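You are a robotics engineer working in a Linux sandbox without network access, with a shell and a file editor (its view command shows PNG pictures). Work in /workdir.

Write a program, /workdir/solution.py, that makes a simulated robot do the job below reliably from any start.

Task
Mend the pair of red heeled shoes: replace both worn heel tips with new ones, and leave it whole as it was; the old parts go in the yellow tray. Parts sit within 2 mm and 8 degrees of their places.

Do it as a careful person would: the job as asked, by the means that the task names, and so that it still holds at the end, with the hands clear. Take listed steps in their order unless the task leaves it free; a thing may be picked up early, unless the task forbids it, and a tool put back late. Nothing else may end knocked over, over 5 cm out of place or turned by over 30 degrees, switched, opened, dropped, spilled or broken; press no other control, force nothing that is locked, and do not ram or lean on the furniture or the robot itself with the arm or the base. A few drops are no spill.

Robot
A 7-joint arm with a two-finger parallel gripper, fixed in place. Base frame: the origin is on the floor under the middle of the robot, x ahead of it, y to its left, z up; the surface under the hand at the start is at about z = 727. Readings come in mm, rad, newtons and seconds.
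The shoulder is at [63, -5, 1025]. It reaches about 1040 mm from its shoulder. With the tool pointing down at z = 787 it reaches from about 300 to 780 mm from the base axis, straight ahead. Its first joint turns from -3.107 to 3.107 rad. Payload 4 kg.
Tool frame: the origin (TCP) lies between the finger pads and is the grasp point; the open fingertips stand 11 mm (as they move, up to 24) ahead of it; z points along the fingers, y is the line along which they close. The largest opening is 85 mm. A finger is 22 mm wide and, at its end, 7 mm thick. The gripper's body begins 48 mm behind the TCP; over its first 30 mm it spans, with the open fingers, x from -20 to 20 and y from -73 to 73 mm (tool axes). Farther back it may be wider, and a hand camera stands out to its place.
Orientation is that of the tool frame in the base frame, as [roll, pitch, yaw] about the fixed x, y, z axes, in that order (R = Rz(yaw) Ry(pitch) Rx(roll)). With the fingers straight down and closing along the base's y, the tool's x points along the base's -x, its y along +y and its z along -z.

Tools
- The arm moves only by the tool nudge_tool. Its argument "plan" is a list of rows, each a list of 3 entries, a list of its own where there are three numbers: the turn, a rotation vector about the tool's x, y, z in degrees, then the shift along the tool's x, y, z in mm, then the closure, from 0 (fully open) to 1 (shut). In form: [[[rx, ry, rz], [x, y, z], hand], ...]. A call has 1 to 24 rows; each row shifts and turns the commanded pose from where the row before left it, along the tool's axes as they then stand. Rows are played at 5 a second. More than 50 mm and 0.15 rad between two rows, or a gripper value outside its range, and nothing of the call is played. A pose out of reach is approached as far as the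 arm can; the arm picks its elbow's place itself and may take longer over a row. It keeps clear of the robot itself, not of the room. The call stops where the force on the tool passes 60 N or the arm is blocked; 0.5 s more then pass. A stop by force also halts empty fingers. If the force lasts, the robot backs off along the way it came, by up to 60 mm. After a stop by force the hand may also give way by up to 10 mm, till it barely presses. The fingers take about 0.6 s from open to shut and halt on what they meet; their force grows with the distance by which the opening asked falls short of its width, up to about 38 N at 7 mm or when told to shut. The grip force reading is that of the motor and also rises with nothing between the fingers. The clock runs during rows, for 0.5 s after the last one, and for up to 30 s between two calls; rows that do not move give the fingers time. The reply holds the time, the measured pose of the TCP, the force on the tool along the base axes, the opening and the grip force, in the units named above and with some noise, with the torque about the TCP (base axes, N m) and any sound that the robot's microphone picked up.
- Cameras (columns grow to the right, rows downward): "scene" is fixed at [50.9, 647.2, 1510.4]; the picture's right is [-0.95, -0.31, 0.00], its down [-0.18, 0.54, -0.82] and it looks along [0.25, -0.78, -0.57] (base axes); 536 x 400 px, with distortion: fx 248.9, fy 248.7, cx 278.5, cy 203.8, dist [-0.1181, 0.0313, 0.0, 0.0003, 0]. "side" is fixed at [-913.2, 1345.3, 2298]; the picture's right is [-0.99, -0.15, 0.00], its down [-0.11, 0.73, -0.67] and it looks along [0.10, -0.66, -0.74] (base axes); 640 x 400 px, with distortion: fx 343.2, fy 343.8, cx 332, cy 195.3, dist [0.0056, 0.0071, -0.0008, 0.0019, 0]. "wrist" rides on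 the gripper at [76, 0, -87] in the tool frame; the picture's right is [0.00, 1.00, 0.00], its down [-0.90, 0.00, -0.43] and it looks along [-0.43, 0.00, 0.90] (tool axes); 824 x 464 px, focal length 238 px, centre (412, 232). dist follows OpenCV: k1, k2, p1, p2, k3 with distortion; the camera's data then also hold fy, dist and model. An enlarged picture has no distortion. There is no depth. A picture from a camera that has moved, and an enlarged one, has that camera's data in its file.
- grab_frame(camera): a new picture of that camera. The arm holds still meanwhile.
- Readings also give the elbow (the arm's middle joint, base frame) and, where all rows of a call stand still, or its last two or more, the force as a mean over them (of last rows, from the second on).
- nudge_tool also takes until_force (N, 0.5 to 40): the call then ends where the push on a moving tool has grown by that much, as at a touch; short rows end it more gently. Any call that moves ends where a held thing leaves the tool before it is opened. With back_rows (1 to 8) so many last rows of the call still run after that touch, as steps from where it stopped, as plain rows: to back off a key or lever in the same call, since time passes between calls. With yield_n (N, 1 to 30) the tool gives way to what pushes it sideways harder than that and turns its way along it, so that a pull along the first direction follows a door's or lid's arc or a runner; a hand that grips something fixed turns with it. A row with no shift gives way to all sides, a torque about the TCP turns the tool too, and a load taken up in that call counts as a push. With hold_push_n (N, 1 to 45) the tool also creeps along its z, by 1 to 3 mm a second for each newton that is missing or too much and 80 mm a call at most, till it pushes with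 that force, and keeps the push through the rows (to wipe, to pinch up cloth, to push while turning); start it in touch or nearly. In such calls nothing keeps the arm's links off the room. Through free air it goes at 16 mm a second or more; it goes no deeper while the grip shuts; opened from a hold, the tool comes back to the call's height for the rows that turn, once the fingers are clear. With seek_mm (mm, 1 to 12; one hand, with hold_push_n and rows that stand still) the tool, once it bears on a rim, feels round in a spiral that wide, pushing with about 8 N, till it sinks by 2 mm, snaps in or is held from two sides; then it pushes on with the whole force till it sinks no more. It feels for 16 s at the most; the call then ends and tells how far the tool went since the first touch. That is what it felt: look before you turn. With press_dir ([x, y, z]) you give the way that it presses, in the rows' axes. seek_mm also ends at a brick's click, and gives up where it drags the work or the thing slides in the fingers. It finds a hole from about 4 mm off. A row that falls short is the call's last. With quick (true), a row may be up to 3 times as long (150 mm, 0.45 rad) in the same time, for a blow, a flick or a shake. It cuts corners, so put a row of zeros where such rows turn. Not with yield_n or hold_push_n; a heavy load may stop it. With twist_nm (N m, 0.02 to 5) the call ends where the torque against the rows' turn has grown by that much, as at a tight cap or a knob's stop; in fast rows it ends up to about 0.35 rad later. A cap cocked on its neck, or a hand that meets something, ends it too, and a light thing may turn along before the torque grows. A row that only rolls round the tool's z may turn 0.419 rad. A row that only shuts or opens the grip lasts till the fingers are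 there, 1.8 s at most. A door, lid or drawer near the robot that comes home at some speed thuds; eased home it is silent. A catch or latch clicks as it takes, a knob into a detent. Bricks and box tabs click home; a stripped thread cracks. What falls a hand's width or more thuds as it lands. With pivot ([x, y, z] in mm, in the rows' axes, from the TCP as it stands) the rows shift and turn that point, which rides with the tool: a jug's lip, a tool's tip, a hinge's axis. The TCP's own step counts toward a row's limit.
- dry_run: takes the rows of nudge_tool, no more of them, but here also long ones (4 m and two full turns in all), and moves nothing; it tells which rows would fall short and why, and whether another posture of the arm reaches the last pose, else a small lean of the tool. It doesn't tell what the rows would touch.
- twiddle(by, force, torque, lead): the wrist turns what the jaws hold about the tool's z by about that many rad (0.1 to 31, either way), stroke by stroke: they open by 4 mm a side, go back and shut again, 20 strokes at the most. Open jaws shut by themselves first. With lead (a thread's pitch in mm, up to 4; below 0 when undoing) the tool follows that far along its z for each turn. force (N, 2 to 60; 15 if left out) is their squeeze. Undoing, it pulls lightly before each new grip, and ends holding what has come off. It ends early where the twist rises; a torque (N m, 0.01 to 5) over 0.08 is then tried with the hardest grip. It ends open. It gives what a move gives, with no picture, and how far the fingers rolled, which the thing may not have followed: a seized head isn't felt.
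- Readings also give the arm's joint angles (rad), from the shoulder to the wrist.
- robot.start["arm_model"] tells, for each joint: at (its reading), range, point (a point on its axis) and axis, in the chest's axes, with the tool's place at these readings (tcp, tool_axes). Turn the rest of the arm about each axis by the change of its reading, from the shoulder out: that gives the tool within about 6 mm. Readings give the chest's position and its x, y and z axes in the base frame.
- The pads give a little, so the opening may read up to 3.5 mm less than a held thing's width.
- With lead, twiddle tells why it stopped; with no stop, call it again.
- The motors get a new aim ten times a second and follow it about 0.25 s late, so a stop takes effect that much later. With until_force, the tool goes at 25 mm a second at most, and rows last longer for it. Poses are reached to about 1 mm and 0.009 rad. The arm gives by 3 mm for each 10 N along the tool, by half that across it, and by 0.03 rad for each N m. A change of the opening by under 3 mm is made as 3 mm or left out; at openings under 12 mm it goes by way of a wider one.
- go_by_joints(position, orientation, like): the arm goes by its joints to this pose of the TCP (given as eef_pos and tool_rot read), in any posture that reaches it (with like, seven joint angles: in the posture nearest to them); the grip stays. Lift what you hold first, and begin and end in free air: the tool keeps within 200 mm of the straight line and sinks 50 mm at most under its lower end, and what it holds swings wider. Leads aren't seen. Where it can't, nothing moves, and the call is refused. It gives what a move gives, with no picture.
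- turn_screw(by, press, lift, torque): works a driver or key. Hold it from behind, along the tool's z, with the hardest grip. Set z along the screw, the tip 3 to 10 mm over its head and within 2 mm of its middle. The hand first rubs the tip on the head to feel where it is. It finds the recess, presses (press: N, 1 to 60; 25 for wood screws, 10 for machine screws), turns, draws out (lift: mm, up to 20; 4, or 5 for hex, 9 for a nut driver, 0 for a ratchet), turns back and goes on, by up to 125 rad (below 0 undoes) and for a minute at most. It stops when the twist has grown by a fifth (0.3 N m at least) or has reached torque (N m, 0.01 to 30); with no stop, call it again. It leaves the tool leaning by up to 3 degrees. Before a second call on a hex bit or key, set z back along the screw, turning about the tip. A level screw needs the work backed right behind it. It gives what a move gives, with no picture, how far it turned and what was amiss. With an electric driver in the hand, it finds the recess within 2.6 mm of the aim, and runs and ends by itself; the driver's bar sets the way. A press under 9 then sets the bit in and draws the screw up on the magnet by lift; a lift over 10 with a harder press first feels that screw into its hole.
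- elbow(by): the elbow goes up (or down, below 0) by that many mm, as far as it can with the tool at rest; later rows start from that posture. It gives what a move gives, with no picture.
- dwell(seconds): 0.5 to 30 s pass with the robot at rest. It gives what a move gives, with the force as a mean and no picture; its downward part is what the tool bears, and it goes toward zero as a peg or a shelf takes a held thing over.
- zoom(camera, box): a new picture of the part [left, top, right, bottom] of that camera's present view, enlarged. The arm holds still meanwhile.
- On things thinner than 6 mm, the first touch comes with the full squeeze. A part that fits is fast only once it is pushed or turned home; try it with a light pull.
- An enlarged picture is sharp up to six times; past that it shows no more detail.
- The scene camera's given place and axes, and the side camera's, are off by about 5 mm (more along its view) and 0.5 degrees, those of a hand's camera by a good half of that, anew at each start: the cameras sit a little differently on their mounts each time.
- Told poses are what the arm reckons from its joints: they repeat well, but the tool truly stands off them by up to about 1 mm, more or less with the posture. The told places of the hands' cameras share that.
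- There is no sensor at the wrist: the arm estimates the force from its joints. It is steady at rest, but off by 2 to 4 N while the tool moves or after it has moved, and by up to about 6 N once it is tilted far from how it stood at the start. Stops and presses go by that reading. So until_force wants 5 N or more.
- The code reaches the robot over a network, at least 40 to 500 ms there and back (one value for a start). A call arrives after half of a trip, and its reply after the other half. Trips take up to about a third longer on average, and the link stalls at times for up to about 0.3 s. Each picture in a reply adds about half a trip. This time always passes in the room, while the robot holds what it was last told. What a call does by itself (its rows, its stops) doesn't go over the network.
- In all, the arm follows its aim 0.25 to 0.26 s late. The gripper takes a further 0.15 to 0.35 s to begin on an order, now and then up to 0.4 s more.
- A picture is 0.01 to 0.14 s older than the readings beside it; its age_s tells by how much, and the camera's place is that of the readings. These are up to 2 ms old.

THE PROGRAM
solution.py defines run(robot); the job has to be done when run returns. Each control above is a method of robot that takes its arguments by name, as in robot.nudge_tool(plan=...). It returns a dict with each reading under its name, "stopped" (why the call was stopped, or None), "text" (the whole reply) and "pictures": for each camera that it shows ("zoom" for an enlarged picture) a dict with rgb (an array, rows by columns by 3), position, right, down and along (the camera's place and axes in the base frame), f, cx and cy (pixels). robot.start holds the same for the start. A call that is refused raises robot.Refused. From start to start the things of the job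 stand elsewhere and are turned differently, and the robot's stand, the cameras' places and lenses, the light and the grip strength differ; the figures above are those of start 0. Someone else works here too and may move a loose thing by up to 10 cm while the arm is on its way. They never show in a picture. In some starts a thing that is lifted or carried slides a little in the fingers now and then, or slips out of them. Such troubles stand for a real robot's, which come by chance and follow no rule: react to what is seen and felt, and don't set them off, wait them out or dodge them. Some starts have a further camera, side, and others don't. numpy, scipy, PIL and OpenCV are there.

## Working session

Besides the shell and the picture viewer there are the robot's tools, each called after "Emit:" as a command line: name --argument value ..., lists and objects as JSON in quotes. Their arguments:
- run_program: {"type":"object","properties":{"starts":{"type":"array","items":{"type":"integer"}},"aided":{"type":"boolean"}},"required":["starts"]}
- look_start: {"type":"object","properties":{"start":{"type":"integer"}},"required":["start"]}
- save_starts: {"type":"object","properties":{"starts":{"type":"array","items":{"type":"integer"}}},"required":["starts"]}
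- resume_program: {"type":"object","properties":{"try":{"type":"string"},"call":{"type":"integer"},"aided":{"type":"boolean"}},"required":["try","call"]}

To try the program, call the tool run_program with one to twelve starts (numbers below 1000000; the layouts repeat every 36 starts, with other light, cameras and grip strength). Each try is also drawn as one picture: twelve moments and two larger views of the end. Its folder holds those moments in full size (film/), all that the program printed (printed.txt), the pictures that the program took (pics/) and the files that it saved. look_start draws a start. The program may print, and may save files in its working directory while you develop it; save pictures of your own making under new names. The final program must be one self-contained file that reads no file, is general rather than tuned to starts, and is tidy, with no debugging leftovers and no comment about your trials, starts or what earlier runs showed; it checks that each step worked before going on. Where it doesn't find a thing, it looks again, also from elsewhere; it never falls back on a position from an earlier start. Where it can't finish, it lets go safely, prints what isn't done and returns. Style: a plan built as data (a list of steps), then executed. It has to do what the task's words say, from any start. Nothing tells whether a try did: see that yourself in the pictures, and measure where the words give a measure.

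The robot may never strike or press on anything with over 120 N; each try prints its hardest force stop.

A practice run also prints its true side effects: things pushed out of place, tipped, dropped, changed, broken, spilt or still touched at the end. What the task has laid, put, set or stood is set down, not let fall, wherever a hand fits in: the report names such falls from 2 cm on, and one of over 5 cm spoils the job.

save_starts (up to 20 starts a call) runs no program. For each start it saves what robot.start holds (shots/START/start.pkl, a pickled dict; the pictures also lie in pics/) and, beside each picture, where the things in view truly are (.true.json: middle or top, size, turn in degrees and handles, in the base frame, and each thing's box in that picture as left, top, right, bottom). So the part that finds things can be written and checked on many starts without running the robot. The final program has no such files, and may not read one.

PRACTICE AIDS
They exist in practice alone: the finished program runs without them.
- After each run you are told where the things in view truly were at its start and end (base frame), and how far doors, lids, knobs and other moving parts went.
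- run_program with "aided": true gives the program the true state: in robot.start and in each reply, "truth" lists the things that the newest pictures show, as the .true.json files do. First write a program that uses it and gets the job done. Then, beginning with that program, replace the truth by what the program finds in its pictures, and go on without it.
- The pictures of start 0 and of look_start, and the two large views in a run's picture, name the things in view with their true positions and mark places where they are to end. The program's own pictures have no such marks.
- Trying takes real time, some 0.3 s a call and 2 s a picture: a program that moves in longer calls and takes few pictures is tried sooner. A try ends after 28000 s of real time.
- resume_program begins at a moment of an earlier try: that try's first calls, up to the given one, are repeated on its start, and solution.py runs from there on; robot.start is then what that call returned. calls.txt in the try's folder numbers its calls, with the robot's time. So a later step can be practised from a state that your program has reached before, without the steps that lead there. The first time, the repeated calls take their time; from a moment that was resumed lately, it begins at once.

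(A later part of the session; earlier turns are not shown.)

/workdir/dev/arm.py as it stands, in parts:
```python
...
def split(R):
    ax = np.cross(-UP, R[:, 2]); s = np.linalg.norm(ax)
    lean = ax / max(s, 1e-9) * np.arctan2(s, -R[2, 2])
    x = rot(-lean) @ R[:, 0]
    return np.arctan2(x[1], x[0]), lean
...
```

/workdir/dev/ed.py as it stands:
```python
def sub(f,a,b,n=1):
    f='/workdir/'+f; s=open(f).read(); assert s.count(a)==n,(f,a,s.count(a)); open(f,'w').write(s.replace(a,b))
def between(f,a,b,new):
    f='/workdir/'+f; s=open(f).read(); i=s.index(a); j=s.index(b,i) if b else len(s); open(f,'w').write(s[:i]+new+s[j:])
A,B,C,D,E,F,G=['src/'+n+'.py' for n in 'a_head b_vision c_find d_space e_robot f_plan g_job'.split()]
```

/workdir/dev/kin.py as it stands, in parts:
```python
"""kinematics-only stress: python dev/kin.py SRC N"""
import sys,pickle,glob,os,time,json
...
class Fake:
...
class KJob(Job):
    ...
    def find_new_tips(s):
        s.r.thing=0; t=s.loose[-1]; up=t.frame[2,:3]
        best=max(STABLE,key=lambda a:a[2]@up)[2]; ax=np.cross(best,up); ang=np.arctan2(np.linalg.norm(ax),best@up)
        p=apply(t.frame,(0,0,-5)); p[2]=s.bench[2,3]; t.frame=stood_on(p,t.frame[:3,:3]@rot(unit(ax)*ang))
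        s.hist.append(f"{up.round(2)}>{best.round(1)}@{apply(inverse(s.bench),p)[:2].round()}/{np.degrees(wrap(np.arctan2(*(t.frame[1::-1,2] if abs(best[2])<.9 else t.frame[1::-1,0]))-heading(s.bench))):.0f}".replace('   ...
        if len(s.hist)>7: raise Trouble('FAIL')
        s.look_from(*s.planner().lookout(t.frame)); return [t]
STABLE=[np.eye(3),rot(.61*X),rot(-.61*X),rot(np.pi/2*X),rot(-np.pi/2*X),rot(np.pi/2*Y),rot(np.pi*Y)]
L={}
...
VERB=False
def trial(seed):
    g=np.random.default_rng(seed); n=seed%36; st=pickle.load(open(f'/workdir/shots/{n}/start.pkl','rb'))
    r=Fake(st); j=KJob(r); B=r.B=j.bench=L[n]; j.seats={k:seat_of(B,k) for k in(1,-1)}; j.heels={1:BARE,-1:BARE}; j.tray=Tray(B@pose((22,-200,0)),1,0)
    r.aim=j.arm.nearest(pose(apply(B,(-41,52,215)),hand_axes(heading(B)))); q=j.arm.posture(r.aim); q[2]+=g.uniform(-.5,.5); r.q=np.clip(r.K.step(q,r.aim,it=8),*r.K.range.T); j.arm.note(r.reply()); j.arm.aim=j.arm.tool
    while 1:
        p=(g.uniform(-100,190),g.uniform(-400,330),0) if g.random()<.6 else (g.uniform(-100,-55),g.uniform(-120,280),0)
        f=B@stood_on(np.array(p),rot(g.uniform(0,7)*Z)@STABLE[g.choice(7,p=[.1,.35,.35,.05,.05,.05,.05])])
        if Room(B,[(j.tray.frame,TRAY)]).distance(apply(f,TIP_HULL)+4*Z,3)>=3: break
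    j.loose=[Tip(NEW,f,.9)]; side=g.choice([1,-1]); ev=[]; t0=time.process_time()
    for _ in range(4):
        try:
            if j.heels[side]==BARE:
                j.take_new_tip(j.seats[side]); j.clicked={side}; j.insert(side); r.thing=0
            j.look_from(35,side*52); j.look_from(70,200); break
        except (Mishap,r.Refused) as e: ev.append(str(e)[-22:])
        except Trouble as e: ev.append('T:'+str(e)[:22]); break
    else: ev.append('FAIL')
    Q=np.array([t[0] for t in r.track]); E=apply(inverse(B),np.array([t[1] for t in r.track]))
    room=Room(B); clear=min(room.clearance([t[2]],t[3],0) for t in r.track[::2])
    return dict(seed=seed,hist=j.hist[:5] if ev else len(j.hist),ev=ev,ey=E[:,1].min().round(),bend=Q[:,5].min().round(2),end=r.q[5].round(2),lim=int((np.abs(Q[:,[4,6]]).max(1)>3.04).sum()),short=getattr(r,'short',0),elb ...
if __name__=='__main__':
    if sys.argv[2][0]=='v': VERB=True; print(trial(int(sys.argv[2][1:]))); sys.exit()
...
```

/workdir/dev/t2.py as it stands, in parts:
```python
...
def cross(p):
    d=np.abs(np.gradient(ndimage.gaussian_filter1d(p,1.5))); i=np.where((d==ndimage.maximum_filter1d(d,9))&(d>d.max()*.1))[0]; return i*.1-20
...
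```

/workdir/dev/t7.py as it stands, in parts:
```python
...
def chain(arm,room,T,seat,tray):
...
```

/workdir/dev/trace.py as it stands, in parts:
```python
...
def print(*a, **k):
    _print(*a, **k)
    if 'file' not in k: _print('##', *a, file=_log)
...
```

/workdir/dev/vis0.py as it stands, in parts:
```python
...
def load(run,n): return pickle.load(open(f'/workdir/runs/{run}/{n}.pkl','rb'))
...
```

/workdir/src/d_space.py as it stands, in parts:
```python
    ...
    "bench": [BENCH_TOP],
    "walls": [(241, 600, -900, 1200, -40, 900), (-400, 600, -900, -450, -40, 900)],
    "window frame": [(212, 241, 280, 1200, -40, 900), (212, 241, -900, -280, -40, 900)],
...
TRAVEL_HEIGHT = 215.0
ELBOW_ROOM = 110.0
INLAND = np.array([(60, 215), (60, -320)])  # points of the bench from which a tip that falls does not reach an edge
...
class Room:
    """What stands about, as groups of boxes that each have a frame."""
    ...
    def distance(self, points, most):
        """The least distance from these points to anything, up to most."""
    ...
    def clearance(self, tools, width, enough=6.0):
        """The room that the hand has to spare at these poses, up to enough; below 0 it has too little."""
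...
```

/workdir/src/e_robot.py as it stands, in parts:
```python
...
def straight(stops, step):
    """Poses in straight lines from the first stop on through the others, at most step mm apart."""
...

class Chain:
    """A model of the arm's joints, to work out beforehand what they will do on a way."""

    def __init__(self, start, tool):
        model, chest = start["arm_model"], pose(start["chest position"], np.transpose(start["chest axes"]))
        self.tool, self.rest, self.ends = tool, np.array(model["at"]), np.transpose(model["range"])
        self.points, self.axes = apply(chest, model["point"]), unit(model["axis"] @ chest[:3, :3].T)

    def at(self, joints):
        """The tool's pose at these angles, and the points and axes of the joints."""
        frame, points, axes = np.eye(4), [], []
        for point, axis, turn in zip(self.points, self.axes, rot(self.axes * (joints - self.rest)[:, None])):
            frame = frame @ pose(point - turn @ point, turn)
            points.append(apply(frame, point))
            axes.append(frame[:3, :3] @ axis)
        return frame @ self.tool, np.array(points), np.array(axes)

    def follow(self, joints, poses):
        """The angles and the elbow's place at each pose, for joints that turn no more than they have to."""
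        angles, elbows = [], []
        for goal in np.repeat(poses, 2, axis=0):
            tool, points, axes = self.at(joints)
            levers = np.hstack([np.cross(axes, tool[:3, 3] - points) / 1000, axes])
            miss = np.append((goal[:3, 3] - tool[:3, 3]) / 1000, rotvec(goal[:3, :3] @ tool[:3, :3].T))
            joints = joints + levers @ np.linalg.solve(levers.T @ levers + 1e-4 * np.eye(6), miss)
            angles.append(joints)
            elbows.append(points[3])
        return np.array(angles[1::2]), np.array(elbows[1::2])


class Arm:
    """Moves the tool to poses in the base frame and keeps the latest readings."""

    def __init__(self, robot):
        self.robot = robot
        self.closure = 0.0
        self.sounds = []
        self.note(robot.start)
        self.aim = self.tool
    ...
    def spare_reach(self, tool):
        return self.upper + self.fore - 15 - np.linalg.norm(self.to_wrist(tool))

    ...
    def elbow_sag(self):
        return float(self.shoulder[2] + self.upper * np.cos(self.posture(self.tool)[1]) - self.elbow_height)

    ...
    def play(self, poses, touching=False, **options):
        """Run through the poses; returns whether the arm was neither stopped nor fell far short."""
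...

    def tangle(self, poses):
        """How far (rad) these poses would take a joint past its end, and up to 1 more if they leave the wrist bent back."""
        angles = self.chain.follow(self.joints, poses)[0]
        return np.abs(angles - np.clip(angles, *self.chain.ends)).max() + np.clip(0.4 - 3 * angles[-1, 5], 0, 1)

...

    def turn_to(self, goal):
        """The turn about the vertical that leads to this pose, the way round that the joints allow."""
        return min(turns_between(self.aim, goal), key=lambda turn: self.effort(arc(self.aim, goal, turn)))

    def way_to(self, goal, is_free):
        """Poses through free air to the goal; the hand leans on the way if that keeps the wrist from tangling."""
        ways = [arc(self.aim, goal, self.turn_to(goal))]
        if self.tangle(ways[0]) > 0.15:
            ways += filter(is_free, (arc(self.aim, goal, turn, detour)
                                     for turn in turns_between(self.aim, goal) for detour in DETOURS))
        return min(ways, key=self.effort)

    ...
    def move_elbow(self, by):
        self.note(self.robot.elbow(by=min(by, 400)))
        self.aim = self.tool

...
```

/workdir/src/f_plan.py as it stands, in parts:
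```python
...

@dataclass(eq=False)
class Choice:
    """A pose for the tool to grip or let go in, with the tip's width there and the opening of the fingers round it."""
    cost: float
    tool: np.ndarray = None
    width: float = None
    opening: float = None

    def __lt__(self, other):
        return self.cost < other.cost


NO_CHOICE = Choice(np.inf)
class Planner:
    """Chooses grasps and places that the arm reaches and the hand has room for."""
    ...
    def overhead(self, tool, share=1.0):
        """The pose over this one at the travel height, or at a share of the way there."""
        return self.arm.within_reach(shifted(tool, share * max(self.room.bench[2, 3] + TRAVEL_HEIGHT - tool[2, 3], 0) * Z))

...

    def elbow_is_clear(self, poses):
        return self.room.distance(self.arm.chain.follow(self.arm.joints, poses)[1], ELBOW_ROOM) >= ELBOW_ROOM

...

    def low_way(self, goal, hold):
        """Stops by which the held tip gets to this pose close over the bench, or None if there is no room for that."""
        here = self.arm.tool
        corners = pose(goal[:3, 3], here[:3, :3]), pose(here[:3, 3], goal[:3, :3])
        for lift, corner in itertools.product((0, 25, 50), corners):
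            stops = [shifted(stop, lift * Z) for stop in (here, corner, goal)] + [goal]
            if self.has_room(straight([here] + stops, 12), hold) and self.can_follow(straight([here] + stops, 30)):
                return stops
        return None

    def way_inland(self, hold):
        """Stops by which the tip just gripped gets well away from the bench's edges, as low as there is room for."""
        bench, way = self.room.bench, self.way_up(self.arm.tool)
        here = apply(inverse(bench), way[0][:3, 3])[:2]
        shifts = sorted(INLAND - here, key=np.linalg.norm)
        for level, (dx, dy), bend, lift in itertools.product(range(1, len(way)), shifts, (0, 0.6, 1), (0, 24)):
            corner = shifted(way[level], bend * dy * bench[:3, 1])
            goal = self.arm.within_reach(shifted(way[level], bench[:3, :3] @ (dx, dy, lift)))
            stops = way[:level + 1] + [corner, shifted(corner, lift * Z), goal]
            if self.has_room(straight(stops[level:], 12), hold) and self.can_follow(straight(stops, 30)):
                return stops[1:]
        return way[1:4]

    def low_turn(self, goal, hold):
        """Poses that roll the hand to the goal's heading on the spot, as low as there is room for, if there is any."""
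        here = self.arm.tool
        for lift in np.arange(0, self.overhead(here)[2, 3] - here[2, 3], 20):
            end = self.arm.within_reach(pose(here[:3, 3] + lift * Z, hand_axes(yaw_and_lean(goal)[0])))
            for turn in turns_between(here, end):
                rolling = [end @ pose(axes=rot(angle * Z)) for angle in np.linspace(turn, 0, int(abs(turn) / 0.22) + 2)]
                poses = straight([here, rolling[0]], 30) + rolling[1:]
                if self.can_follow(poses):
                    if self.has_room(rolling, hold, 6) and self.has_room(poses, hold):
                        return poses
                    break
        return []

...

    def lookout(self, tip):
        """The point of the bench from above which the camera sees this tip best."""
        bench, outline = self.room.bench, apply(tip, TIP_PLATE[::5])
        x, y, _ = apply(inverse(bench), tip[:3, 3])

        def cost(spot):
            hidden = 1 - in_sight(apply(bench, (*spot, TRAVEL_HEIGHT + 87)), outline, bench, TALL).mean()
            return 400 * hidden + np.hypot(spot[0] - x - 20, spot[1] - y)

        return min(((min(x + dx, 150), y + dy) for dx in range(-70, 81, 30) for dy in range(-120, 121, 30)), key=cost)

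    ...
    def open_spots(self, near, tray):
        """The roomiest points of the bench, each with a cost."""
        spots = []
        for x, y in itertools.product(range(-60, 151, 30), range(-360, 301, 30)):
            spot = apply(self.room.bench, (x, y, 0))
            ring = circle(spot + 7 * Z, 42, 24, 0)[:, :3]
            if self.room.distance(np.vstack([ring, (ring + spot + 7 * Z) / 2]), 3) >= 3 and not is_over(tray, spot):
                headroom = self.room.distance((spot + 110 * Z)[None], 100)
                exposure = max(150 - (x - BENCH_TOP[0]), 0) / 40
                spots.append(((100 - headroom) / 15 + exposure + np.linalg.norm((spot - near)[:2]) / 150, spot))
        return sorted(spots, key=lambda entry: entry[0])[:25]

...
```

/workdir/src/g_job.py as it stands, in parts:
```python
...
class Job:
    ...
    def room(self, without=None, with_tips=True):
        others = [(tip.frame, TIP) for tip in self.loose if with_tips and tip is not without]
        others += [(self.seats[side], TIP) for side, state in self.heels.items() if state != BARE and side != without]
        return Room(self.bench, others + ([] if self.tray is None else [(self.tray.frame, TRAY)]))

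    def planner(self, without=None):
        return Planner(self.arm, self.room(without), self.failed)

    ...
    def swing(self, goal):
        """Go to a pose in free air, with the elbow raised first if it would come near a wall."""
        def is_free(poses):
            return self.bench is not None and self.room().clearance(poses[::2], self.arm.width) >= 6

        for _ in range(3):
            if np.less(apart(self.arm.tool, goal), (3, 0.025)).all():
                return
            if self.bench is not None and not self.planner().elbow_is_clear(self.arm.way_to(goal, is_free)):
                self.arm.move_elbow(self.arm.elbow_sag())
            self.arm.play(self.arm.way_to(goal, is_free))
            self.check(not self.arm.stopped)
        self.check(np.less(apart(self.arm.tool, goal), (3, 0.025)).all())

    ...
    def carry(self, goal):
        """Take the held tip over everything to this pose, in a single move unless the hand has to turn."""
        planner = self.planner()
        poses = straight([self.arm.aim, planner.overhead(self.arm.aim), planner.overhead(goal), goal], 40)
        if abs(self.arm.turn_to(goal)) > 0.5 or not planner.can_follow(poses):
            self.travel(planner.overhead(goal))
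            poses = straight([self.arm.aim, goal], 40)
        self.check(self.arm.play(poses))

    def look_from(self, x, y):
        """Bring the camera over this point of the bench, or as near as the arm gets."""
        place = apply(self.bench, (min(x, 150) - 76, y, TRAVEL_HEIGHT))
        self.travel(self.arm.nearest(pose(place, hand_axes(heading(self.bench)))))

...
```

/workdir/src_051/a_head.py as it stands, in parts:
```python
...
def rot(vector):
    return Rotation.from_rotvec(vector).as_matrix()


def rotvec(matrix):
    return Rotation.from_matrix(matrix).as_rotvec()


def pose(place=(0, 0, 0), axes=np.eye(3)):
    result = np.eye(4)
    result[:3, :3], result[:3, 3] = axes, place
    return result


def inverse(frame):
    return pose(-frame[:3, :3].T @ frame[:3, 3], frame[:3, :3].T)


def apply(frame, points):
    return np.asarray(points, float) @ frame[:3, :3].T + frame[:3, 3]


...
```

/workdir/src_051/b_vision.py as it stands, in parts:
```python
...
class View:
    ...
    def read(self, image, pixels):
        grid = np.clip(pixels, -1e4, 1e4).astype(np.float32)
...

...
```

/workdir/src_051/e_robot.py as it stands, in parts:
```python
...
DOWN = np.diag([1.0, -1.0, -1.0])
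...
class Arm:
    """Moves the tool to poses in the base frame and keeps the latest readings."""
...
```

```bash
cd /workdir/dev && python - <<'E'
from ed import *
sub('dev/kin.py',"best=max(STABLE,","best=max(STABLE+[rot(.98*Y)],")
sub('dev/kin.py',"    room=Room(B); clear=","    if VERB: print([(apply(inverse(B),t[2][:3,3]).round(),round(t[3])) for t in r.track if Room(B).clearance([t[2]],t[3],0)<-.75])\n    room=Room(B); clear=")
E
cd ..; for s in 29 40 89; do python dev/kin.py src v$s | sed 's/  */ /g' | cut -c1-400; done
```

```text
13 [ -46. -385. 215.] yaw 0 lean 0 [-0.68 0.84 -0.17 0.91 0.13 1.4 0.6 ] [-306. -215. 577.] w85 0 find_new_tips.look_from.travel.swing
3 [ 14. -373. 215.] yaw -3 lean 14 [-0.52 0.79 -0.09 1.02 0.23 1.15 0.39] [-286. -168. 591.] w47 0 pick_up.approach.travel.swing
8 [ 14. -373. 66.] yaw -3 lean 14 [-0.51 0.95 -0.06 1.21 0.26 0.81 0.32] [-248. -188. 540.] w47 0 pick_up.approach.through
2 [ 14. -376. 54.] yaw -3 lean 14 [-0.51 0.97 -0.06 1.21 0.27 0.79 0.32] [-244. -191. 534.] w47 0 pick_up.close_on.close_on.through
5 [ 14. -381. 31.] yaw -3 lean 14 [-0.52 1.01 -0.05 1.21 0.27 0.75 0.32] [-237. -197. 520.] w47 0 pick_up.close_on.close_on.feel
3 [ 14. -381. 31.] yaw -3 lean 14 [-0.52 1.01 -0.05 1.21 0.27 0.75 0.32] [-237. -197. 520.] w34 0 pick_up.close_on.close_on.grip
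4 [ 60. -317. 42.] yaw -3 lean 14 [-0.38 1.02 -0.03 1.14 0.26 0.83 0.21] [-212. -156. 517.] w34 0 pick_up.through
5 [ 64. -319. 67.] yaw -11 lean 14 [-0.35 1.01 0.01 1.07 0.23 0.93 0.09] [-209. -145. 520.] w34 0 lay_aside.through
1 [ 63. -322. 55.] yaw -11 lean 14 [-0.35 1.02 0.01 1.07 0.23 0.91 0.09] [-206. -148. 514.] w34 0 lay_aside.set_down.line.through
5 [ 62. -327. 31.] yaw -11 lean 14 [-0.36 1.06 0.01 1.08 0.23 0.87 0.08] [-200. -153. 501.] w34 0 lay_aside.set_down.feel.<genexpr>
3 [ 62. -327. 31.] yaw -11 lean 14 [-0.36 1.06 0.01 1.08 0.23 0.87 0.08] [-200. -153. 501.] w46 0 lay_aside.set_down.open_to
11 [ 64. -319. 215.] yaw -11 lean 14 [-0.36 0.87 -0.01 0.87 0.21 1.27 0.16] [-242. -134. 568.] w46 0 lay_aside.set_down.rise.through
4 [ 2. -330. 215.] yaw 0 lean 0 [-0.55 0.86 -0.14 0.86 0.11 1.42 0.5 ] [-275. -187. 570.] w46 0 find_new_tips.look_from.travel.swing
3 [ 2. -240. 215.] yaw 0 lean 0 [-0.44 0.75 -0.15 1.09 0.11 1.31 0.35] [-286. -141. 605.] w46 0 pick_up.approach.travel.swing
24 [ 45. -240. 215.] yaw 152 lean 21 [-0.86 0.76 -0.85 1.4 0.59 0.86 2.66] [-366. -233. 604.] w46 0 pick_up.approach.travel.swing
4 [ 52. -240. 215.] yaw 177 lean 25 [-0.93 0.79 -0.95 1.45 0.72 0.8 3.01] [-376. -251. 595.] w46 0 pick_up.approach.travel.swing
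13 [ 52. -330. 215.] yaw 177 lean 25 [-1.09 1.08 -1.36 1.25 1.09 1.11 3.03] [-392. -341. 500.] w46 0 pick_up.approach.travel.swing
8 [ 52. -330. 68.] yaw 177 lean 25 [-1.09 1.25 -1.2 1.4 1.28 0.85 2.9 ] [-378. -366. 434.] w46 0 pick_up.approach.through
2 [ 52. -330. 56.] yaw 177 lean 25 [-1.09 1.27 -1.18 1.4 1.3 0.84 2.89] [-376. -368. 427.] w46 0 pick_up.close_on.close_on.through
5 [ 52. -330. 32.] yaw 177 lean 25 [-1.08 1.3 -1.15 1.41 1.33 0.8 2.87] [-372. -370. 415.] w46 0 pick_up.close_on.close_on.feel
3 [ 52. -330. 32.] yaw 177 lean 25 [-1.08 1.3 -1.15 1.41 1.33 0.8 2.87] [-372. -370. 415.] w32 0 pick_up.close_on.close_on.grip
3 [ 52. -330. 68.] yaw 177 lean 25 [-1.09 1.25 -1.2 1.4 1.28 0.85 2.9 ] [-378. -366. 434.] w32 0 pick_up.through
11 [ 52. -330. 215.] yaw 177 lean 25 [-1.09 1.08 -1.36 1.25 1.09 1.11 3.03] [-392. -340. 500.] w32 0 carry.travel.rise.through
E [ 52. -330. 215.] yaw 177 lean 25 [-1.08 1.05 -1.3 1.25 1.03 1.07 3.06] [-392. -333. 511.] w32 0 carry.travel
21 [-155. -0. 340.] yaw 177 lean 25 [-1.48 0.4 -1.98 1.97 0.66 1.01 2.42] [-543. -160. 685.] w32 0 carry.travel.stretch.line
14 [ 0. 48. 215.] yaw 90 lean 10 [-0.14 0.64 -0.32 1.33 0.02 1.18 1.5 ] [-289. -55. 634.] w32 0 carry.travel.swing
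1 [ 0. 48. 181.] yaw 90 lean 10 [-0.14 0.68 -0.32 1.39 0.03 1.09 1.5 ] [-278. -57. 625.] w32 0 carry
3 [ 0. 48. 181.] yaw 90 lean 10 [-0.14 0.68 -0.32 1.39 0.03 1.09 1.5 ] [-278. -57. 625.] w32 0 seek
3 [ 0. 48. 181.] yaw 90 lean 10 [-0.14 0.68 -0.32 1.39 0.03 1.09 1.5 ] [-278. -57. 625.] w44 0 open_to
3 [ 0. 48. 217.] yaw 90 lean 10 [-0.14 0.64 -0.32 1.33 0.02 1.18 1.5 ] [-290. -54. 634.] w44 0 travel.rise.through
14 [-41. 52. 215.] yaw 0 lean 0 [ 0.24 0.53 0.13 1.49 -0.07 1.13 -0.04] [-325. 33. 659.] w44 0 travel.swing
5 [ -6. 200. 215.] yaw 0 lean 0 [ 0.47 0.68 0.11 1.2 -0.07 1.26 -0.31] [-289. 103. 621.] w44 0 travel.swing
[(array([ -46., -385., 215.]), 85), (array([ -26., -381., 215.]), 85)]
{'seed': 29, 'hist': 2, 'ev': [], 'ey': np.float64(-370.0), 'bend': np.float64(-0.68), 'end': np.float64(1.26), 'lim': 0, 'short': 0, 'elbows': 1, 'jumps': 1, 'clear': np.float64(-2.5), 't': 70, 'hold': 27, 'cpu': 5}
13 [ 26. -376. 215.] yaw 0 lean 0 [-0.63 0.87 0.19 0.81 -0.15 1.47 0.72] [-214. -175. 558.] w85 0 find_new_tips.look_from.travel.swing
4 [ 26. -240. 215.] yaw 0 lean 0 [-0.4 0.68 0.19 1.2 -0.13 1.28 0.54] [-236. -91. 615.] w46 0 pick_up.approach.travel.swing
15 [ 60. -240. 215.] yaw 109 lean 2 [-0.59 0.75 -0.25 1.08 0.18 1.3 2.22] [-241. -147. 598.] w46 0 pick_up.approach.travel.swing
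4 [ 81. -373. 215.] yaw 109 lean 2 [-0.7 1.01 -0.23 0.53 0.19 1.58 2.44] [-201. -214. 511.] w46 0 pick_up.approach.travel.swing
8 [ 81. -373. 73.] yaw 109 lean 0 [-0.71 1.12 -0.22 0.75 0.2 1.28 2.41] [-186. -232. 471.] w46 0 pick_up.approach.through
2 [ 81. -373. 61.] yaw 109 lean 0 [-0.71 1.14 -0.22 0.76 0.21 1.26 2.41] [-185. -234. 466.] w46 0 pick_up.close_on.close_on.through
5 [ 81. -373. 37.] yaw 109 lean 0 [-0.71 1.16 -0.21 0.78 0.21 1.21 2.41] [-181. -237. 455.] w46 0 pick_up.close_on.close_on.feel
3 [ 81. -373. 37.] yaw 109 lean 0 [-0.71 1.16 -0.21 0.78 0.21 1.21 2.41] [-181. -237. 455.] w32 0 pick_up.close_on.close_on.grip
3 [ 60. -320. 49.] yaw 109 lean 0 [-0.69 1.03 -0.22 1.06 0.21 1.08 2.32] [-196. -213. 507.] w32 0 pick_up.through
14 [ 0. -39. 181.] yaw 90 lean 35 [0.24 0.64 0.04 1.59 0.62 1.17 0.99] [-241. 72. 626.] w32 0 carry
3 [ 0. -39. 181.] yaw 90 lean 35 [0.24 0.64 0.04 1.59 0.62 1.17 0.99] [-241. 72. 626.] w32 0 seek
3 [ 0. -39. 181.] yaw 90 lean 35 [0.24 0.64 0.04 1.59 0.62 1.17 0.99] [-241. 72. 626.] w44 0 open_to
3 [ 0. -39. 217.] yaw 90 lean 35 [0.24 0.59 0.04 1.54 0.6 1.25 1.05] [-257. 67. 637.] w44 0 travel.rise.through
17 [-41. -52. 215.] yaw 0 lean 0 [-0.04 0.41 0.21 1.66 -0.09 1.08 0.22] [-313. 2. 673.] w44 0 travel.swing
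8 [ -6. 200. 215.] yaw 0 lean 0 [ 0.42 0.56 0.14 1.4 -0.08 1.18 -0.32] [-280. 102. 644.] w44 0 travel.swing
[(array([ 26., -376., 215.]), 85)]
{'seed': 40, 'hist': 1, 'ev': [], 'ey': np.float64(-237.0), 'bend': np.float64(1.07), 'end': np.float64(1.18), 'lim': 0, 'short': 0, 'elbows': 0, 'jumps': 0, 'clear': np.float64(-2.5), 't': 34, 'hold': 8, 'cpu': 1}
6 [-127. -115. 215.] yaw 0 lean 0 [ 0.3 0.85 0.06 0.86 -0.04 1.44 1.19] [-249. 172. 567.] w85 0 find_new_tips.look_from.travel.swing
22 [ -72. -115. 215.] yaw -143 lean 15 [ 0.34 1.01 0.39 0.58 -0.57 1.68 -1.2 ] [-220. 140. 512.] w46 0 pick_up.approach.travel.swing
8 [ -72. -115. 73.] yaw -143 lean 15 [ 0.37 1.11 0.37 0.84 -0.59 1.36 -1.07] [-201. 127. 475.] w46 0 pick_up.approach.through
2 [ -72. -115. 61.] yaw -143 lean 15 [ 0.37 1.12 0.37 0.85 -0.6 1.34 -1.06] [-200. 124. 470.] w46 0 pick_up.close_on.close_on.through
5 [ -72. -115. 37.] yaw -143 lean 15 [ 0.37 1.15 0.37 0.86 -0.61 1.3 -1.04] [-197. 120. 458.] w46 0 pick_up.close_on.close_on.feel
3 [ -72. -115. 37.] yaw -143 lean 15 [ 0.37 1.15 0.37 0.86 -0.61 1.3 -1.04] [-197. 120. 458.] w32 0 pick_up.close_on.close_on.grip
12 [ 60. -320. 85.] yaw -138 lean 40 [ 0.37 1.29 0.29 0.56 -0.77 0.73 -0.9 ] [-190. 101. 403.] w32 0 pick_up.through
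[]
{'seed': 89, 'hist': ['[-1. 0. 0.]>[-1. 0. 0.]@[ -67. -112.]/-143'], 'ev': ['T:there is no room to la'], 'ey': np.float64(101.0), 'bend': np.float64(0.73), 'end': np.float64(0.73), 'lim': 0, 'short': 0, 'elbows': 0, 'jumps': 0, 'clear': 0, 't': 18, 'hold': 5, 'cpu': 1}
```

```bash
cd /workdir/dev && python - <<'E'
from ed import *
between(E,'    def tangle(','    def turn_to','''    def foresee(self, poses):
        return self.chain.follow(self.joints, poses)

    def effort(self, poses):
        course = self.foresee(poses)
        return len(poses) + 250 * course.tangle + 40 * max(abs(course.joints[6]) - 2.4, 0)

''')
sub(E,'if self.tangle(ways[0]) > 0.15:','if self.foresee(ways[0]).tangle > 0.4:')
between(E,'    def follow(','class Arm','''    def follow(self, joints, poses):
        """The course of the arm through these poses, for joints that turn no more than they have to."""
        overrun, elbows = 0.0, []
        for goal in poses:
            for _ in range(2):
                tool, points, axes = self.at(joints)
                levers = np.hstack([np.cross(axes, tool[:3, 3] - points) / 1000, axes])
                miss = np.append((goal[:3, 3] - tool[:3, 3]) / 1000, rotvec(goal[:3, :3] @ tool[:3, :3].T))
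                joints = joints + levers @ np.linalg.solve(levers.T @ levers + 1e-4 * np.eye(6), miss)
            overrun = max(overrun, np.abs(joints - np.clip(joints, *self.ends)).max())
            elbows.append(points[3])
        return Course(joints, np.array(elbows), overrun + np.clip(0.4 - 3 * joints[5], 0, 1))


''')
sub(E,'class Chain:','''@dataclass
class Course:
    """What the arm will do on a way: its last joint angles, the elbow's places, and a tangle.

    The tangle is how far a joint would pass its end, and up to 1 more if the wrist ends bent backward.
    """
    joints: np.ndarray
    elbows: np.ndarray
    tangle: float


class Chain:''')
sub(E,'return self.chain.follow(self.joints, poses)','return self.chain.follow(self.joints, [self.aim, *poses])')
between(F,'    def elbow_is_clear','    def low_way','''    def elbow_is_clear(self, course):
        return self.room.distance(course.elbows, ELBOW_ROOM) >= ELBOW_ROOM

    def can_follow(self, poses):
        """Whether the joints and the elbow can follow these poses from where they are now."""
        course = self.arm.foresee(poses)
        return course.tangle < 0.15 and self.elbow_is_clear(course)

    def way_over(self, start, goal):
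        """Poses from one low pose over everything to another."""
        return straight([start, self.overhead(start), self.overhead(goal), goal], 40)

''')
sub(F,'if self.can_follow(poses):','if self.can_follow(poses + self.way_over(end, goal)):')
sub(F,'''        shifts = sorted(INLAND - here, key=np.linalg.norm)
''','''        shifts = [spot - here for spot in INLAND if self.remoteness(apply(bench, (*spot, 0))) < 2]
        shifts.sort(key=lambda shift: abs(shift[1] - 100))  # the arm has more room on the left
''')
sub(F,'''    def lookout(''','''    def remoteness(self, point):
        """A cost for a point of the bench that is so far off that the hand cannot lean every way there."""
        return max(70 - self.arm.spare_reach(pose(point, DOWN)), 0) / 12

    def lookout(''')
sub(F,'''                spots.append(((100 - headroom) / 15 + exposure + np.linalg.norm((spot - near)[:2]) / 150, spot))
''','''                cost = (100 - headroom) / 15 + exposure + self.remoteness(spot)
                spots.append((cost + np.linalg.norm((spot - near)[:2]) / 150, spot))
''')
sub(G,'''        poses = straight([self.arm.aim, planner.overhead(self.arm.aim), planner.overhead(goal), goal], 40)
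''','''        poses = planner.way_over(self.arm.aim, goal)
''')
sub(G,'''            if self.bench is not None and not self.planner().elbow_is_clear(self.arm.way_to(goal, is_free)):
                self.arm.move_elbow(self.arm.elbow_sag())
            self.arm.play(self.arm.way_to(goal, is_free))
''','''            poses = self.arm.way_to(goal, is_free)
            if self.bench is not None and not self.planner().elbow_is_clear(self.arm.foresee(poses)):
                self.arm.move_elbow(self.arm.elbow_sag())
            self.arm.play(poses)
''')
sub(G,'(min(x, 150) - 76, y, TRAVEL_HEIGHT)','(min(x, 150) - 76, max(y, -360), TRAVEL_HEIGHT)')
sub(F,'((min(x + dx, 150), y + dy) for dx in range(-70, 81, 30) for dy in range(-120, 121, 30)), key=cost)','((min(x + dx, 150), max(y + dy, -360))\n                    for dx in range(-70, 81, 30) for dy in range(-120, 121, 30)), key=cost)')
sub(D,'(-400, 600, -900, -450, -40, 900)','(-900, 600, -900, -450, -40, 900)')
E
cd ..; python - <<'E'
import sys; sys.argv=['','src']
exec(open('dev/kin.py').read().split("if __name__")[0])
for n in range(36):
    a=Arm(Fake(pickle.load(open(f'/workdir/shots/{n}/start.pkl','rb')))); p=Planner(a,Room(L[n]))
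    print(n,apply(inverse(L[n]),a.shoulder)[:2].round(),[round(p.remoteness(apply(L[n],(*s,0))),1) for s in INLAND].__repr__().replace('np.float64',''),end='; ')
E
time python dev/kin.py src 0:150 | sed 's/  */ /g' | cut -c1-420
```

```text
0 [-434. -116.] [0.0, 0.0]; 1 [-543.   42.] [0.0, (4.4)]; 2 [-421.  341.] [0.0, (13.9)]; 3 [-501.   19.] [0.0, (0.5)]; 4 [-482.    5.] [0.0, 0.0]; 5 [-466. -110.] [0.0, 0.0]; 6 [-389.  431.] [0.0, (18.7)]; 7 [-512.  -37.] [0.0, 0.0]; 8 [-507.   43.] [0.0, (1.9)]; 9 [-460.  -47.] [0.0, 0.0]; 10 [-494. -114.] [0.0, 0.0]; 11 [-610.  -84.] [(7.0), (5.0)]; 12 [-550.  -31.] [(0.7), (2.1)]; 13 [-451.   35.] [0.0, 0.0]; 14 [-558.  -94.] [(3.4), (0.7)]; 15 [-516.  -90.] [(0.2), 0.0]; 16 [-485.  -36.] [0.0, 0.0]; 17 [-374.  462.] [0.0, (20.4)]; 18 [-581.   -8.] [(2.3), (5.2)]; 19 [-497.  -49.] [0.0, 0.0]; 20 [-541.  -33.] [(0.0), (1.3)]; 21 [-571.   11.] [(1.1), (5.2)]; 22 [-429.  300.] [0.0, (11.6)]; 23 [-405.   27.] [0.0, 0.0]; 24 [-504. -162.] [(2.3), 0.0]; 25 [-527.    8.] [0.0, (1.9)]; 26 [-381.  278.] [0.0, (7.7)]; 27 [-441.  -65.] [0.0, 0.0]; 28 [-412.  386.] [0.0, (16.6)]; 29 [-535.   -1.] [0.0, (2.1)]; 30 [-395.  368.] [0.0, (14.6)]; 31 [-487.  -38.] [0.0, 0.0]; 32 [-509.   38.] [0.0, (1.8)]; 33 [-545.  -84.] [(2.1), 0.0]; 34 [-564.  -55.] [(2.5), (2.4)]; 35 [-585. -133.] [(6.9), (1.7)]; seed 62 hist ['[-1. 0. 0.]>[-1. 0. 0.]@[-65. -9.]/-82'] ev ['T:the fingers have no ro'] ey 186.0 bend 1.01 end 1.01 lim 0 short 0 elbows 0 jumps 0 clear 0 t 2 hold 0 cpu 5
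seed 146 hist ['[-1. 0. 0.]>[-1. 0. 0.]@[ 110. -339.]/29'] ev ['T:the fingers have no ro'] ey 60.0 bend 1.09 end 1.26 lim 0 short 0 elbows 0 jumps 0 clear 0 t 4 hold 0 cpu 2
n 150 fail 0 wall 0 mirrored 3 0 lim 5 elbows 0.03 t 47.09 hold 17.31 cpu 2.43
real	3m9.615s
user	6m14.461s
sys	0m0.887s
```

```bash
cd /workdir/dev && python - <<'E'
from ed import *
sub(F,'(*spot, 0))) < 2]','(*spot, 0))) < 10]')
E
cd ..; time python dev/kin.py src 150:550 | sed 's/  */ /g' | cut -c1-420
```

```text
seed 158 hist 3 ev [] ey -195.0 bend -2.04 end 1.43 lim 28 short 1 elbows 0 jumps 0 clear 0 t 117 hold 64 cpu 13
seed 225 hist ['[-1. 0. 0.]>[-1. 0. 0.]@[ 190. -236.]/-97'] ev ['T:the fingers have no ro'] ey -129.0 bend 1.03 end 1.25 lim 0 short 0 elbows 0 jumps 0 clear 0 t 3 hold 0 cpu 4
seed 316 hist ['[-1. 0. 0.]>[-1. 0. 0.]@[ 157. -175.]/-41'] ev ['T:the fingers have no ro'] ey 127.0 bend 1.13 end 1.31 lim 0 short 0 elbows 0 jumps 0 clear 0 t 3 hold 0 cpu 3
seed 380 hist 1 ev [] ey -208.0 bend -2.04 end 1.36 lim 14 short 2 elbows 1 jumps 0 clear 0 t 67 hold 45 cpu 5
seed 449 hist ['[0. 0.57 0.82]>[0. 0.6 0.8]@[ 186. -368.]/178'] ev ['T:the fingers have no ro'] ey 153.0 bend 1.21 end 1.35 lim 0 short 0 elbows 0 jumps 0 clear 0 t 3 hold 0 cpu 3
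seed 462 hist 1 ev [] ey 271.0 bend -1.55 end -1.07 lim 0 short 0 elbows 1 jumps 0 clear 0 t 36 hold 12 cpu 3
seed 474 hist ['[ 0. -0.57 0.82]>[ 0. -0.6 0.8]@[ 114. -127.]/-171'] ev ['T:the fingers have no ro'] ey 156.0 bend 1.17 end 1.42 lim 0 short 0 elbows 0 jumps 0 clear 0 t 3 hold 0 cpu 7
n 400 fail 0 wall 0 mirrored 8 1 lim 8 elbows 0.02 t 45.77 hold 16.53 cpu 1.75
real	6m12.527s
user	12m15.621s
sys	0m1.344s
```

```bash
cd /workdir; for s in 158 380 462; do python dev/kin.py src v$s | sed 's/  */ /g' | grep -v "grip\|open_to\|feel" | cut -c1-200; done
```

```text
3 [-123. 111. 215.] yaw 0 lean 0 [ 0.65 0.49 0.25 1.54 -0.13 1.13 -0.33] [-390. 14. 660.] w85 0 find_new_tips.look_from.travel.swing
24 [-80. 108. 215.] yaw -135 lean 40 [ 0.44 0.29 0.06 2.16 -1.54 0.12 -1.2 ] [-446. -53. 693.] w46 0 pick_up.approach.travel.swing
3 [-74. 108. 215.] yaw -152 lean 45 [ 0.59 0.31 0.26 2.23 -2.27 0.26 -0.76] [-445. -34. 691.] w46 0 pick_up.approach.travel.swing
8 [-74. 108. 61.] yaw -152 lean 45 [ 0.71 0.8 0.46 2.34 -2.68 0.84 -0.45] [-314. 89. 580.] w46 0 pick_up.approach.through
2 [-74. 108. 49.] yaw -152 lean 45 [ 0.71 0.85 0.46 2.34 -2.7 0.87 -0.44] [-304. 95. 567.] w46 0 pick_up.close_on.close_on.through
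10 [ 60. 215. 61.] yaw -152 lean 45 [ 0.68 0.89 0.28 1.78 -2.61 0.36 -0.63] [-289. 95. 553.] w32 0 pick_up.through
11 [ 60. 215. 215.] yaw -152 lean 45 [ 0.38 0.6 -0.18 1.69 -2.41 -0.1 -0.65] [-332. -22. 637.] w32 0 lay_aside.carry.travel.rise
23 [-15. 251. 215.] yaw -33 lean 47 [ 0.83 0.85 -0.3 1.23 -2.03 -1.32 1.15] [-328. 123. 567.] w32 0 lay_aside.carry.travel.swing
4 [-15. 251. 62.] yaw -33 lean 47 [ 0.86 1.08 -0.24 1.3 -1.92 -1.15 0.88] [-297. 168. 490.] w32 0 lay_aside.carry
1 [-15. 251. 50.] yaw -33 lean 47 [ 0.86 1.1 -0.23 1.3 -1.91 -1.14 0.87] [-295. 172. 483.] w32 0 lay_aside.set_down.line.through
11 [-15. 251. 215.] yaw -33 lean 47 [ 0.83 0.85 -0.3 1.23 -2.03 -1.32 1.15] [-328. 123. 567.] w44 0 lay_aside.set_down.rise.through
11 [-47. 238. 215.] yaw 0 lean 0 [ 0.34 0.91 -0.77 0.95 -2.56 -1.47 2.25] [-241. -9. 553.] w44 0 find_new_tips.look_from.travel.swing
7 [ 10. 237. 215.] yaw -32 lean 13 [ 0.32 1.08 -0.73 0.54 -2.74 -1.64 1.94] [-201. -3. 492.] w46 0 pick_up.approach.travel.swing
8 [ 10. 237. 72.] yaw -33 lean 15 [ 0.32 1.27 -0.7 0.6 -2.72 -1.5 1.95] [-170. 4. 419.] w46 0 pick_up.approach.through
2 [ 10. 237. 60.] yaw -33 lean 15 [ 0.32 1.28 -0.69 0.61 -2.71 -1.48 1.96] [-168. 4. 414.] w46 0 pick_up.close_on.close_on.through
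3 [ 10. 237. 72.] yaw -33 lean 15 [ 0.32 1.27 -0.7 0.6 -2.72 -1.5 1.95] [-170. 4. 419.] w32 0 pick_up.through
11 [ 10. 237. 215.] yaw -32 lean 13 [ 0.32 1.08 -0.73 0.54 -2.74 -1.64 1.94] [-201. -3. 493.] w32 0 lay_aside.carry.travel.rise
8 [ -7. 249. 215.] yaw -33 lean 40 [ 0.77 0.84 -0.32 1.17 -2.15 -1.29 1.28] [-319. 106. 573.] w32 0 lay_aside.carry.travel.swing
4 [ -7. 249. 66.] yaw -33 lean 40 [ 0.79 1.04 -0.25 1.28 -2.05 -1.08 1.03] [-288. 146. 506.] w32 0 lay_aside.carry
1 [ -7. 249. 54.] yaw -33 lean 40 [ 0.8 1.06 -0.24 1.28 -2.04 -1.07 1.01] [-286. 150. 499.] w32 0 lay_aside.set_down.line.through
11 [ -7. 249. 215.] yaw -33 lean 40 [ 0.77 0.84 -0.32 1.17 -2.15 -1.29 1.28] [-319. 106. 573.] w44 0 lay_aside.set_down.rise.through
10 [-48. 244. 215.] yaw 0 lean 0 [ 0.36 0.9 -0.73 0.93 -2.59 -1.47 2.26] [-244. -1. 554.] w44 0 find_new_tips.look_from.travel.swing
7 [ 11. 242. 215.] yaw -32 lean 17 [ 0.29 1.08 -0.73 0.56 -2.81 -1.61 1.98] [-198. -14. 492.] w46 0 pick_up.approach.travel.swing
8 [ 11. 242. 69.] yaw -33 lean 20 [ 0.34 1.34 -0.68 0.43 -2.79 -1.61 2.02] [-164. 15. 390.] w46 0 pick_up.approach.through
2 [ 11. 242. 57.] yaw -33 lean 20 [ 0.34 1.35 -0.68 0.44 -2.79 -1.59 2.02] [-163. 14. 385.] w46 0 pick_up.close_on.close_on.through
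3 [ 11. 242. 69.] yaw -33 lean 20 [ 0.34 1.34 -0.68 0.43 -2.79 -1.61 2.02] [-164. 15. 390.] w32 0 pick_up.through
11 [ 11. 242. 215.] yaw -32 lean 17 [ 0.29 1.08 -0.72 0.56 -2.81 -1.61 1.98] [-198. -14. 492.] w32 0 carry.travel.rise.through
24 [ 1. 136. 213.] yaw -156 lean 30 [ 0.66 1.2 0.36 0.25 -3.05 -2.04 0.03] [-233. 127. 440.] w32 1 carry.travel.swing
22 [ -4. 43. 213.] yaw 90 lean 15 [-0.11 0.73 -0.52 1.24 -3.05 -1.18 -1.83] [-285. -146. 605.] w32 1 carry.travel.swing
24 [ -3. 44. 214.] yaw -128 lean 38 [-0.28 0.5 -0.72 1.95 -2. -0.26 -0.36] [-374. -164. 662.] w32 1 carry.travel.swing
24 [ -1. 45. 215.] yaw 13 lean 24 [ 0.21 0.48 0.02 1.65 -0.33 0.66 0.32] [-367. -70. 664.] w32 1 carry.travel.swing
13 [ -0. 46. 215.] yaw 90 lean 15 [ 0. 0.7 -0.3 1.22 -0.07 1.2 1.42] [-288. -113. 612.] w32 1 carry.travel.swing
1 [ -0. 46. 181.] yaw 90 lean 15 [ 0. 0.74 -0.29 1.27 -0.07 1.11 1.43] [-278. -114. 603.] w32 1 carry
3 [ -0. 46. 181.] yaw 90 lean 15 [ 0. 0.74 -0.29 1.27 -0.07 1.11 1.43] [-278. -114. 603.] w32 1 seek
3 [ -0. 46. 217.] yaw 90 lean 15 [ 0. 0.7 -0.3 1.21 -0.07 1.2 1.42] [-289. -113. 612.] w44 1 travel.rise.through
15 [-41. 52. 215.] yaw 0 lean 0 [ 0.43 0.61 0.19 1.32 -0.12 1.22 -0.18] [-330. -9. 633.] w44 1 travel.swing
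5 [ -6. 200. 215.] yaw 0 lean 0 [ 0.61 0.84 0.18 0.88 -0.14 1.43 -0.42] [-288. 68. 569.] w44 1 travel.swing
[]
{'seed': 158, 'hist': 3, 'ev': [], 'ey': np.float64(-195.0), 'bend': np.float64(-2.04), 'end': np.float64(1.43), 'lim': 28, 'short': 1, 'elbows': 0, 'jumps': 0, 'clear': 0, 't': 117, 'hold': 64, 'cpu'
7 [ 32. 282. 215.] yaw 0 lean 0 [ 0.5 0.95 -0.13 0.67 0.1 1.53 -0.54] [-234. 114. 537.] w85 0 find_new_tips.look_from.travel.swing
15 [ 72. 280. 215.] yaw 9 lean 55 [ 1.16 0.73 0.74 1.81 -0.02 -0.12 -0.56] [-412. 218. 602.] w41 0 pick_up.approach.travel.swing
8 [ 72. 280. 61.] yaw 9 lean 55 [ 1.11 1.06 0.66 1.84 -0.13 -0.43 -0.65] [-358. 287. 492.] w41 0 pick_up.approach.through
2 [ 72. 280. 49.] yaw 9 lean 55 [ 1.1 1.09 0.66 1.84 -0.14 -0.45 -0.66] [-355. 292. 482.] w41 0 pick_up.close_on.close_on.through
3 [ 72. 280. 61.] yaw 9 lean 55 [ 1.11 1.06 0.66 1.84 -0.13 -0.43 -0.65] [-358. 287. 492.] w32 0 pick_up.through
11 [ 72. 280. 215.] yaw 9 lean 55 [ 1.16 0.73 0.74 1.81 -0.02 -0.12 -0.56] [-412. 218. 602.] w32 0 carry.travel.rise.through
24 [ 67. 280. 215.] yaw -148 lean 47 [ 0.42 0.58 -0.1 1.75 -1.15 0. -1.88] [-325. 48. 642.] w32 0 carry.travel.swing
24 [ 65. 281. 214.] yaw 55 lean 52 [ 0.32 1.96 -2.59 1.79 -0.13 -2.04 -3.05] [-161. 61. 134.] w32 1 carry.travel.swing
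7 [ 50. 203. 227.] yaw 17 lean 60 [ 0.62 2.13 -3.05 2.03 0.48 -2.04 -3.05] [-233. 149. 68.] w32 2 carry.travel.swing
E [ 50. 203. 227.] yaw 17 lean 60 [ 0.62 2.13 -3.05 2.03 0.48 -2.04 -3.05] [-233. 149. 68.] w32 2 carry.travel.swing
24 [ 54. 236. 222.] yaw 171 lean 78 [ 0.07 2.01 -2. 2.05 0.2 -1.92 -1.29] [-158. -33. 115.] w32 2 carry.travel.swing
24 [ 59. 270. 217.] yaw -36 lean 61 [-0.02 1.28 -1.46 1.89 -0.76 -1.56 0.61] [-142. -67. 418.] w32 2 carry.travel.swing
7 [ 60. 280. 215.] yaw 9 lean 55 [-0.01 1.12 -1.35 1.8 -0.98 -1.33 1.37] [-166. -61. 479.] w32 2 carry.travel.swing
24 [ 14. 17. 215.] yaw 72 lean 37 [-0.17 0.4 -0.16 1.93 -0.82 0.36 2.05] [-382. -73. 677.] w32 2 carry.travel.swing
7 [ 0. -60. 215.] yaw 90 lean 20 [-0.18 0.68 0.05 1.26 -0.38 1.32 1.95] [-285. -94. 618.] w32 2 carry.travel.swing
1 [ 0. -60. 181.] yaw 90 lean 20 [-0.18 0.71 0.05 1.31 -0.39 1.24 1.98] [-274. -97. 609.] w32 2 carry
3 [ 0. -60. 181.] yaw 90 lean 20 [-0.18 0.71 0.05 1.31 -0.39 1.24 1.98] [-274. -97. 609.] w32 2 seek
3 [ 0. -60. 217.] yaw 90 lean 20 [-0.18 0.67 0.06 1.26 -0.38 1.32 1.94] [-285. -94. 619.] w44 2 travel.rise.through
15 [-41. -52. 215.] yaw 0 lean 0 [ 0.34 0.57 0.56 1.47 -0.31 1.19 0.3 ] [-321. 28. 643.] w44 2 travel.swing
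8 [ -6. 200. 215.] yaw 0 lean 0 [ 0.69 0.76 0.52 1.11 -0.36 1.36 -0.18] [-307. 139. 594.] w44 2 travel.swing
[]
{'seed': 380, 'hist': 1, 'ev': [], 'ey': np.float64(-208.0), 'bend': np.float64(-2.04), 'end': np.float64(1.36), 'lim': 14, 'short': 2, 'elbows': 1, 'jumps': 0, 'clear': 0, 't': 67, 'hold': 45, 'cpu':
8 [-49. 308. 215.] yaw 0 lean 0 [ 1.36 0.22 0.09 1.96 -0.02 0.96 0.2 ] [-303. 353. 705.] w85 0 find_new_tips.look_from.travel.swing
23 [ 3. 311. 215.] yaw 146 lean 25 [ 1.3 0.16 -0.23 2.17 0.6 0.54 2.01] [-333. 352. 711.] w46 0 pick_up.approach.travel.swing
8 [ 3. 311. 68.] yaw 146 lean 25 [1.55 0.54 0.05 2.37 2.05 0.26 0.48] [-178. 382. 655.] w46 0 pick_up.approach.through
2 [ 3. 311. 56.] yaw 146 lean 25 [ 1.5 0.58 -0.02 2.37 2.12 0.31 0.4 ] [-163. 371. 646.] w46 0 pick_up.close_on.close_on.through
6 [ 60. 215. 44.] yaw 146 lean 25 [1.29 0.67 0.07 2.17 2.32 0.14 0.47] [-139. 317. 625.] w32 0 pick_up.through
11 [ 60. 215. 215.] yaw 146 lean 25 [ 2.01 0.41 1.04 2.02 2.61 -0.53 0.2 ] [-245. 450. 679.] w32 0 carry.travel.rise.through
12 [ 0. 48. 215.] yaw 90 lean 10 [ 1.22 0.8 1.03 1.32 2.41 -1.55 -0.31] [-100. 285. 583.] w32 0 carry.travel.swing
1 [ 0. 48. 181.] yaw 90 lean 10 [ 1.22 0.84 1.02 1.38 2.38 -1.48 -0.28] [-90. 283. 571.] w32 0 carry
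3 [ 0. 48. 181.] yaw 90 lean 10 [ 1.22 0.84 1.02 1.38 2.38 -1.48 -0.28] [-90. 283. 571.] w32 0 seek
3 [ 0. 48. 217.] yaw 90 lean 10 [ 1.22 0.8 1.03 1.32 2.41 -1.55 -0.31] [-100. 285. 583.] w44 0 travel.rise.through
14 [-41. 52. 215.] yaw 0 lean 0 [ 1.48 0.9 1.49 1.59 2.25 -1.5 -1.63] [-63. 364. 553.] w44 0 travel.swing
E [-41. 52. 215.] yaw 0 lean 0 [ 1.17 0.54 0.68 1.58 2.78 -1.15 -2.09] [-188. 298. 654.] w44 0 travel
5 [ -6. 200. 215.] yaw 0 lean 0 [ 1.54 0.42 0.68 1.75 2.84 -1.07 -2.43] [-219. 375. 677.] w44 0 travel.swing
[]
{'seed': 462, 'hist': 1, 'ev': [], 'ey': np.float64(271.0), 'bend': np.float64(-1.55), 'end': np.float64(-1.07), 'lim': 0, 'short': 0, 'elbows': 1, 'jumps': 0, 'clear': 0, 't': 36, 'hold': 12, 'cpu': 
```

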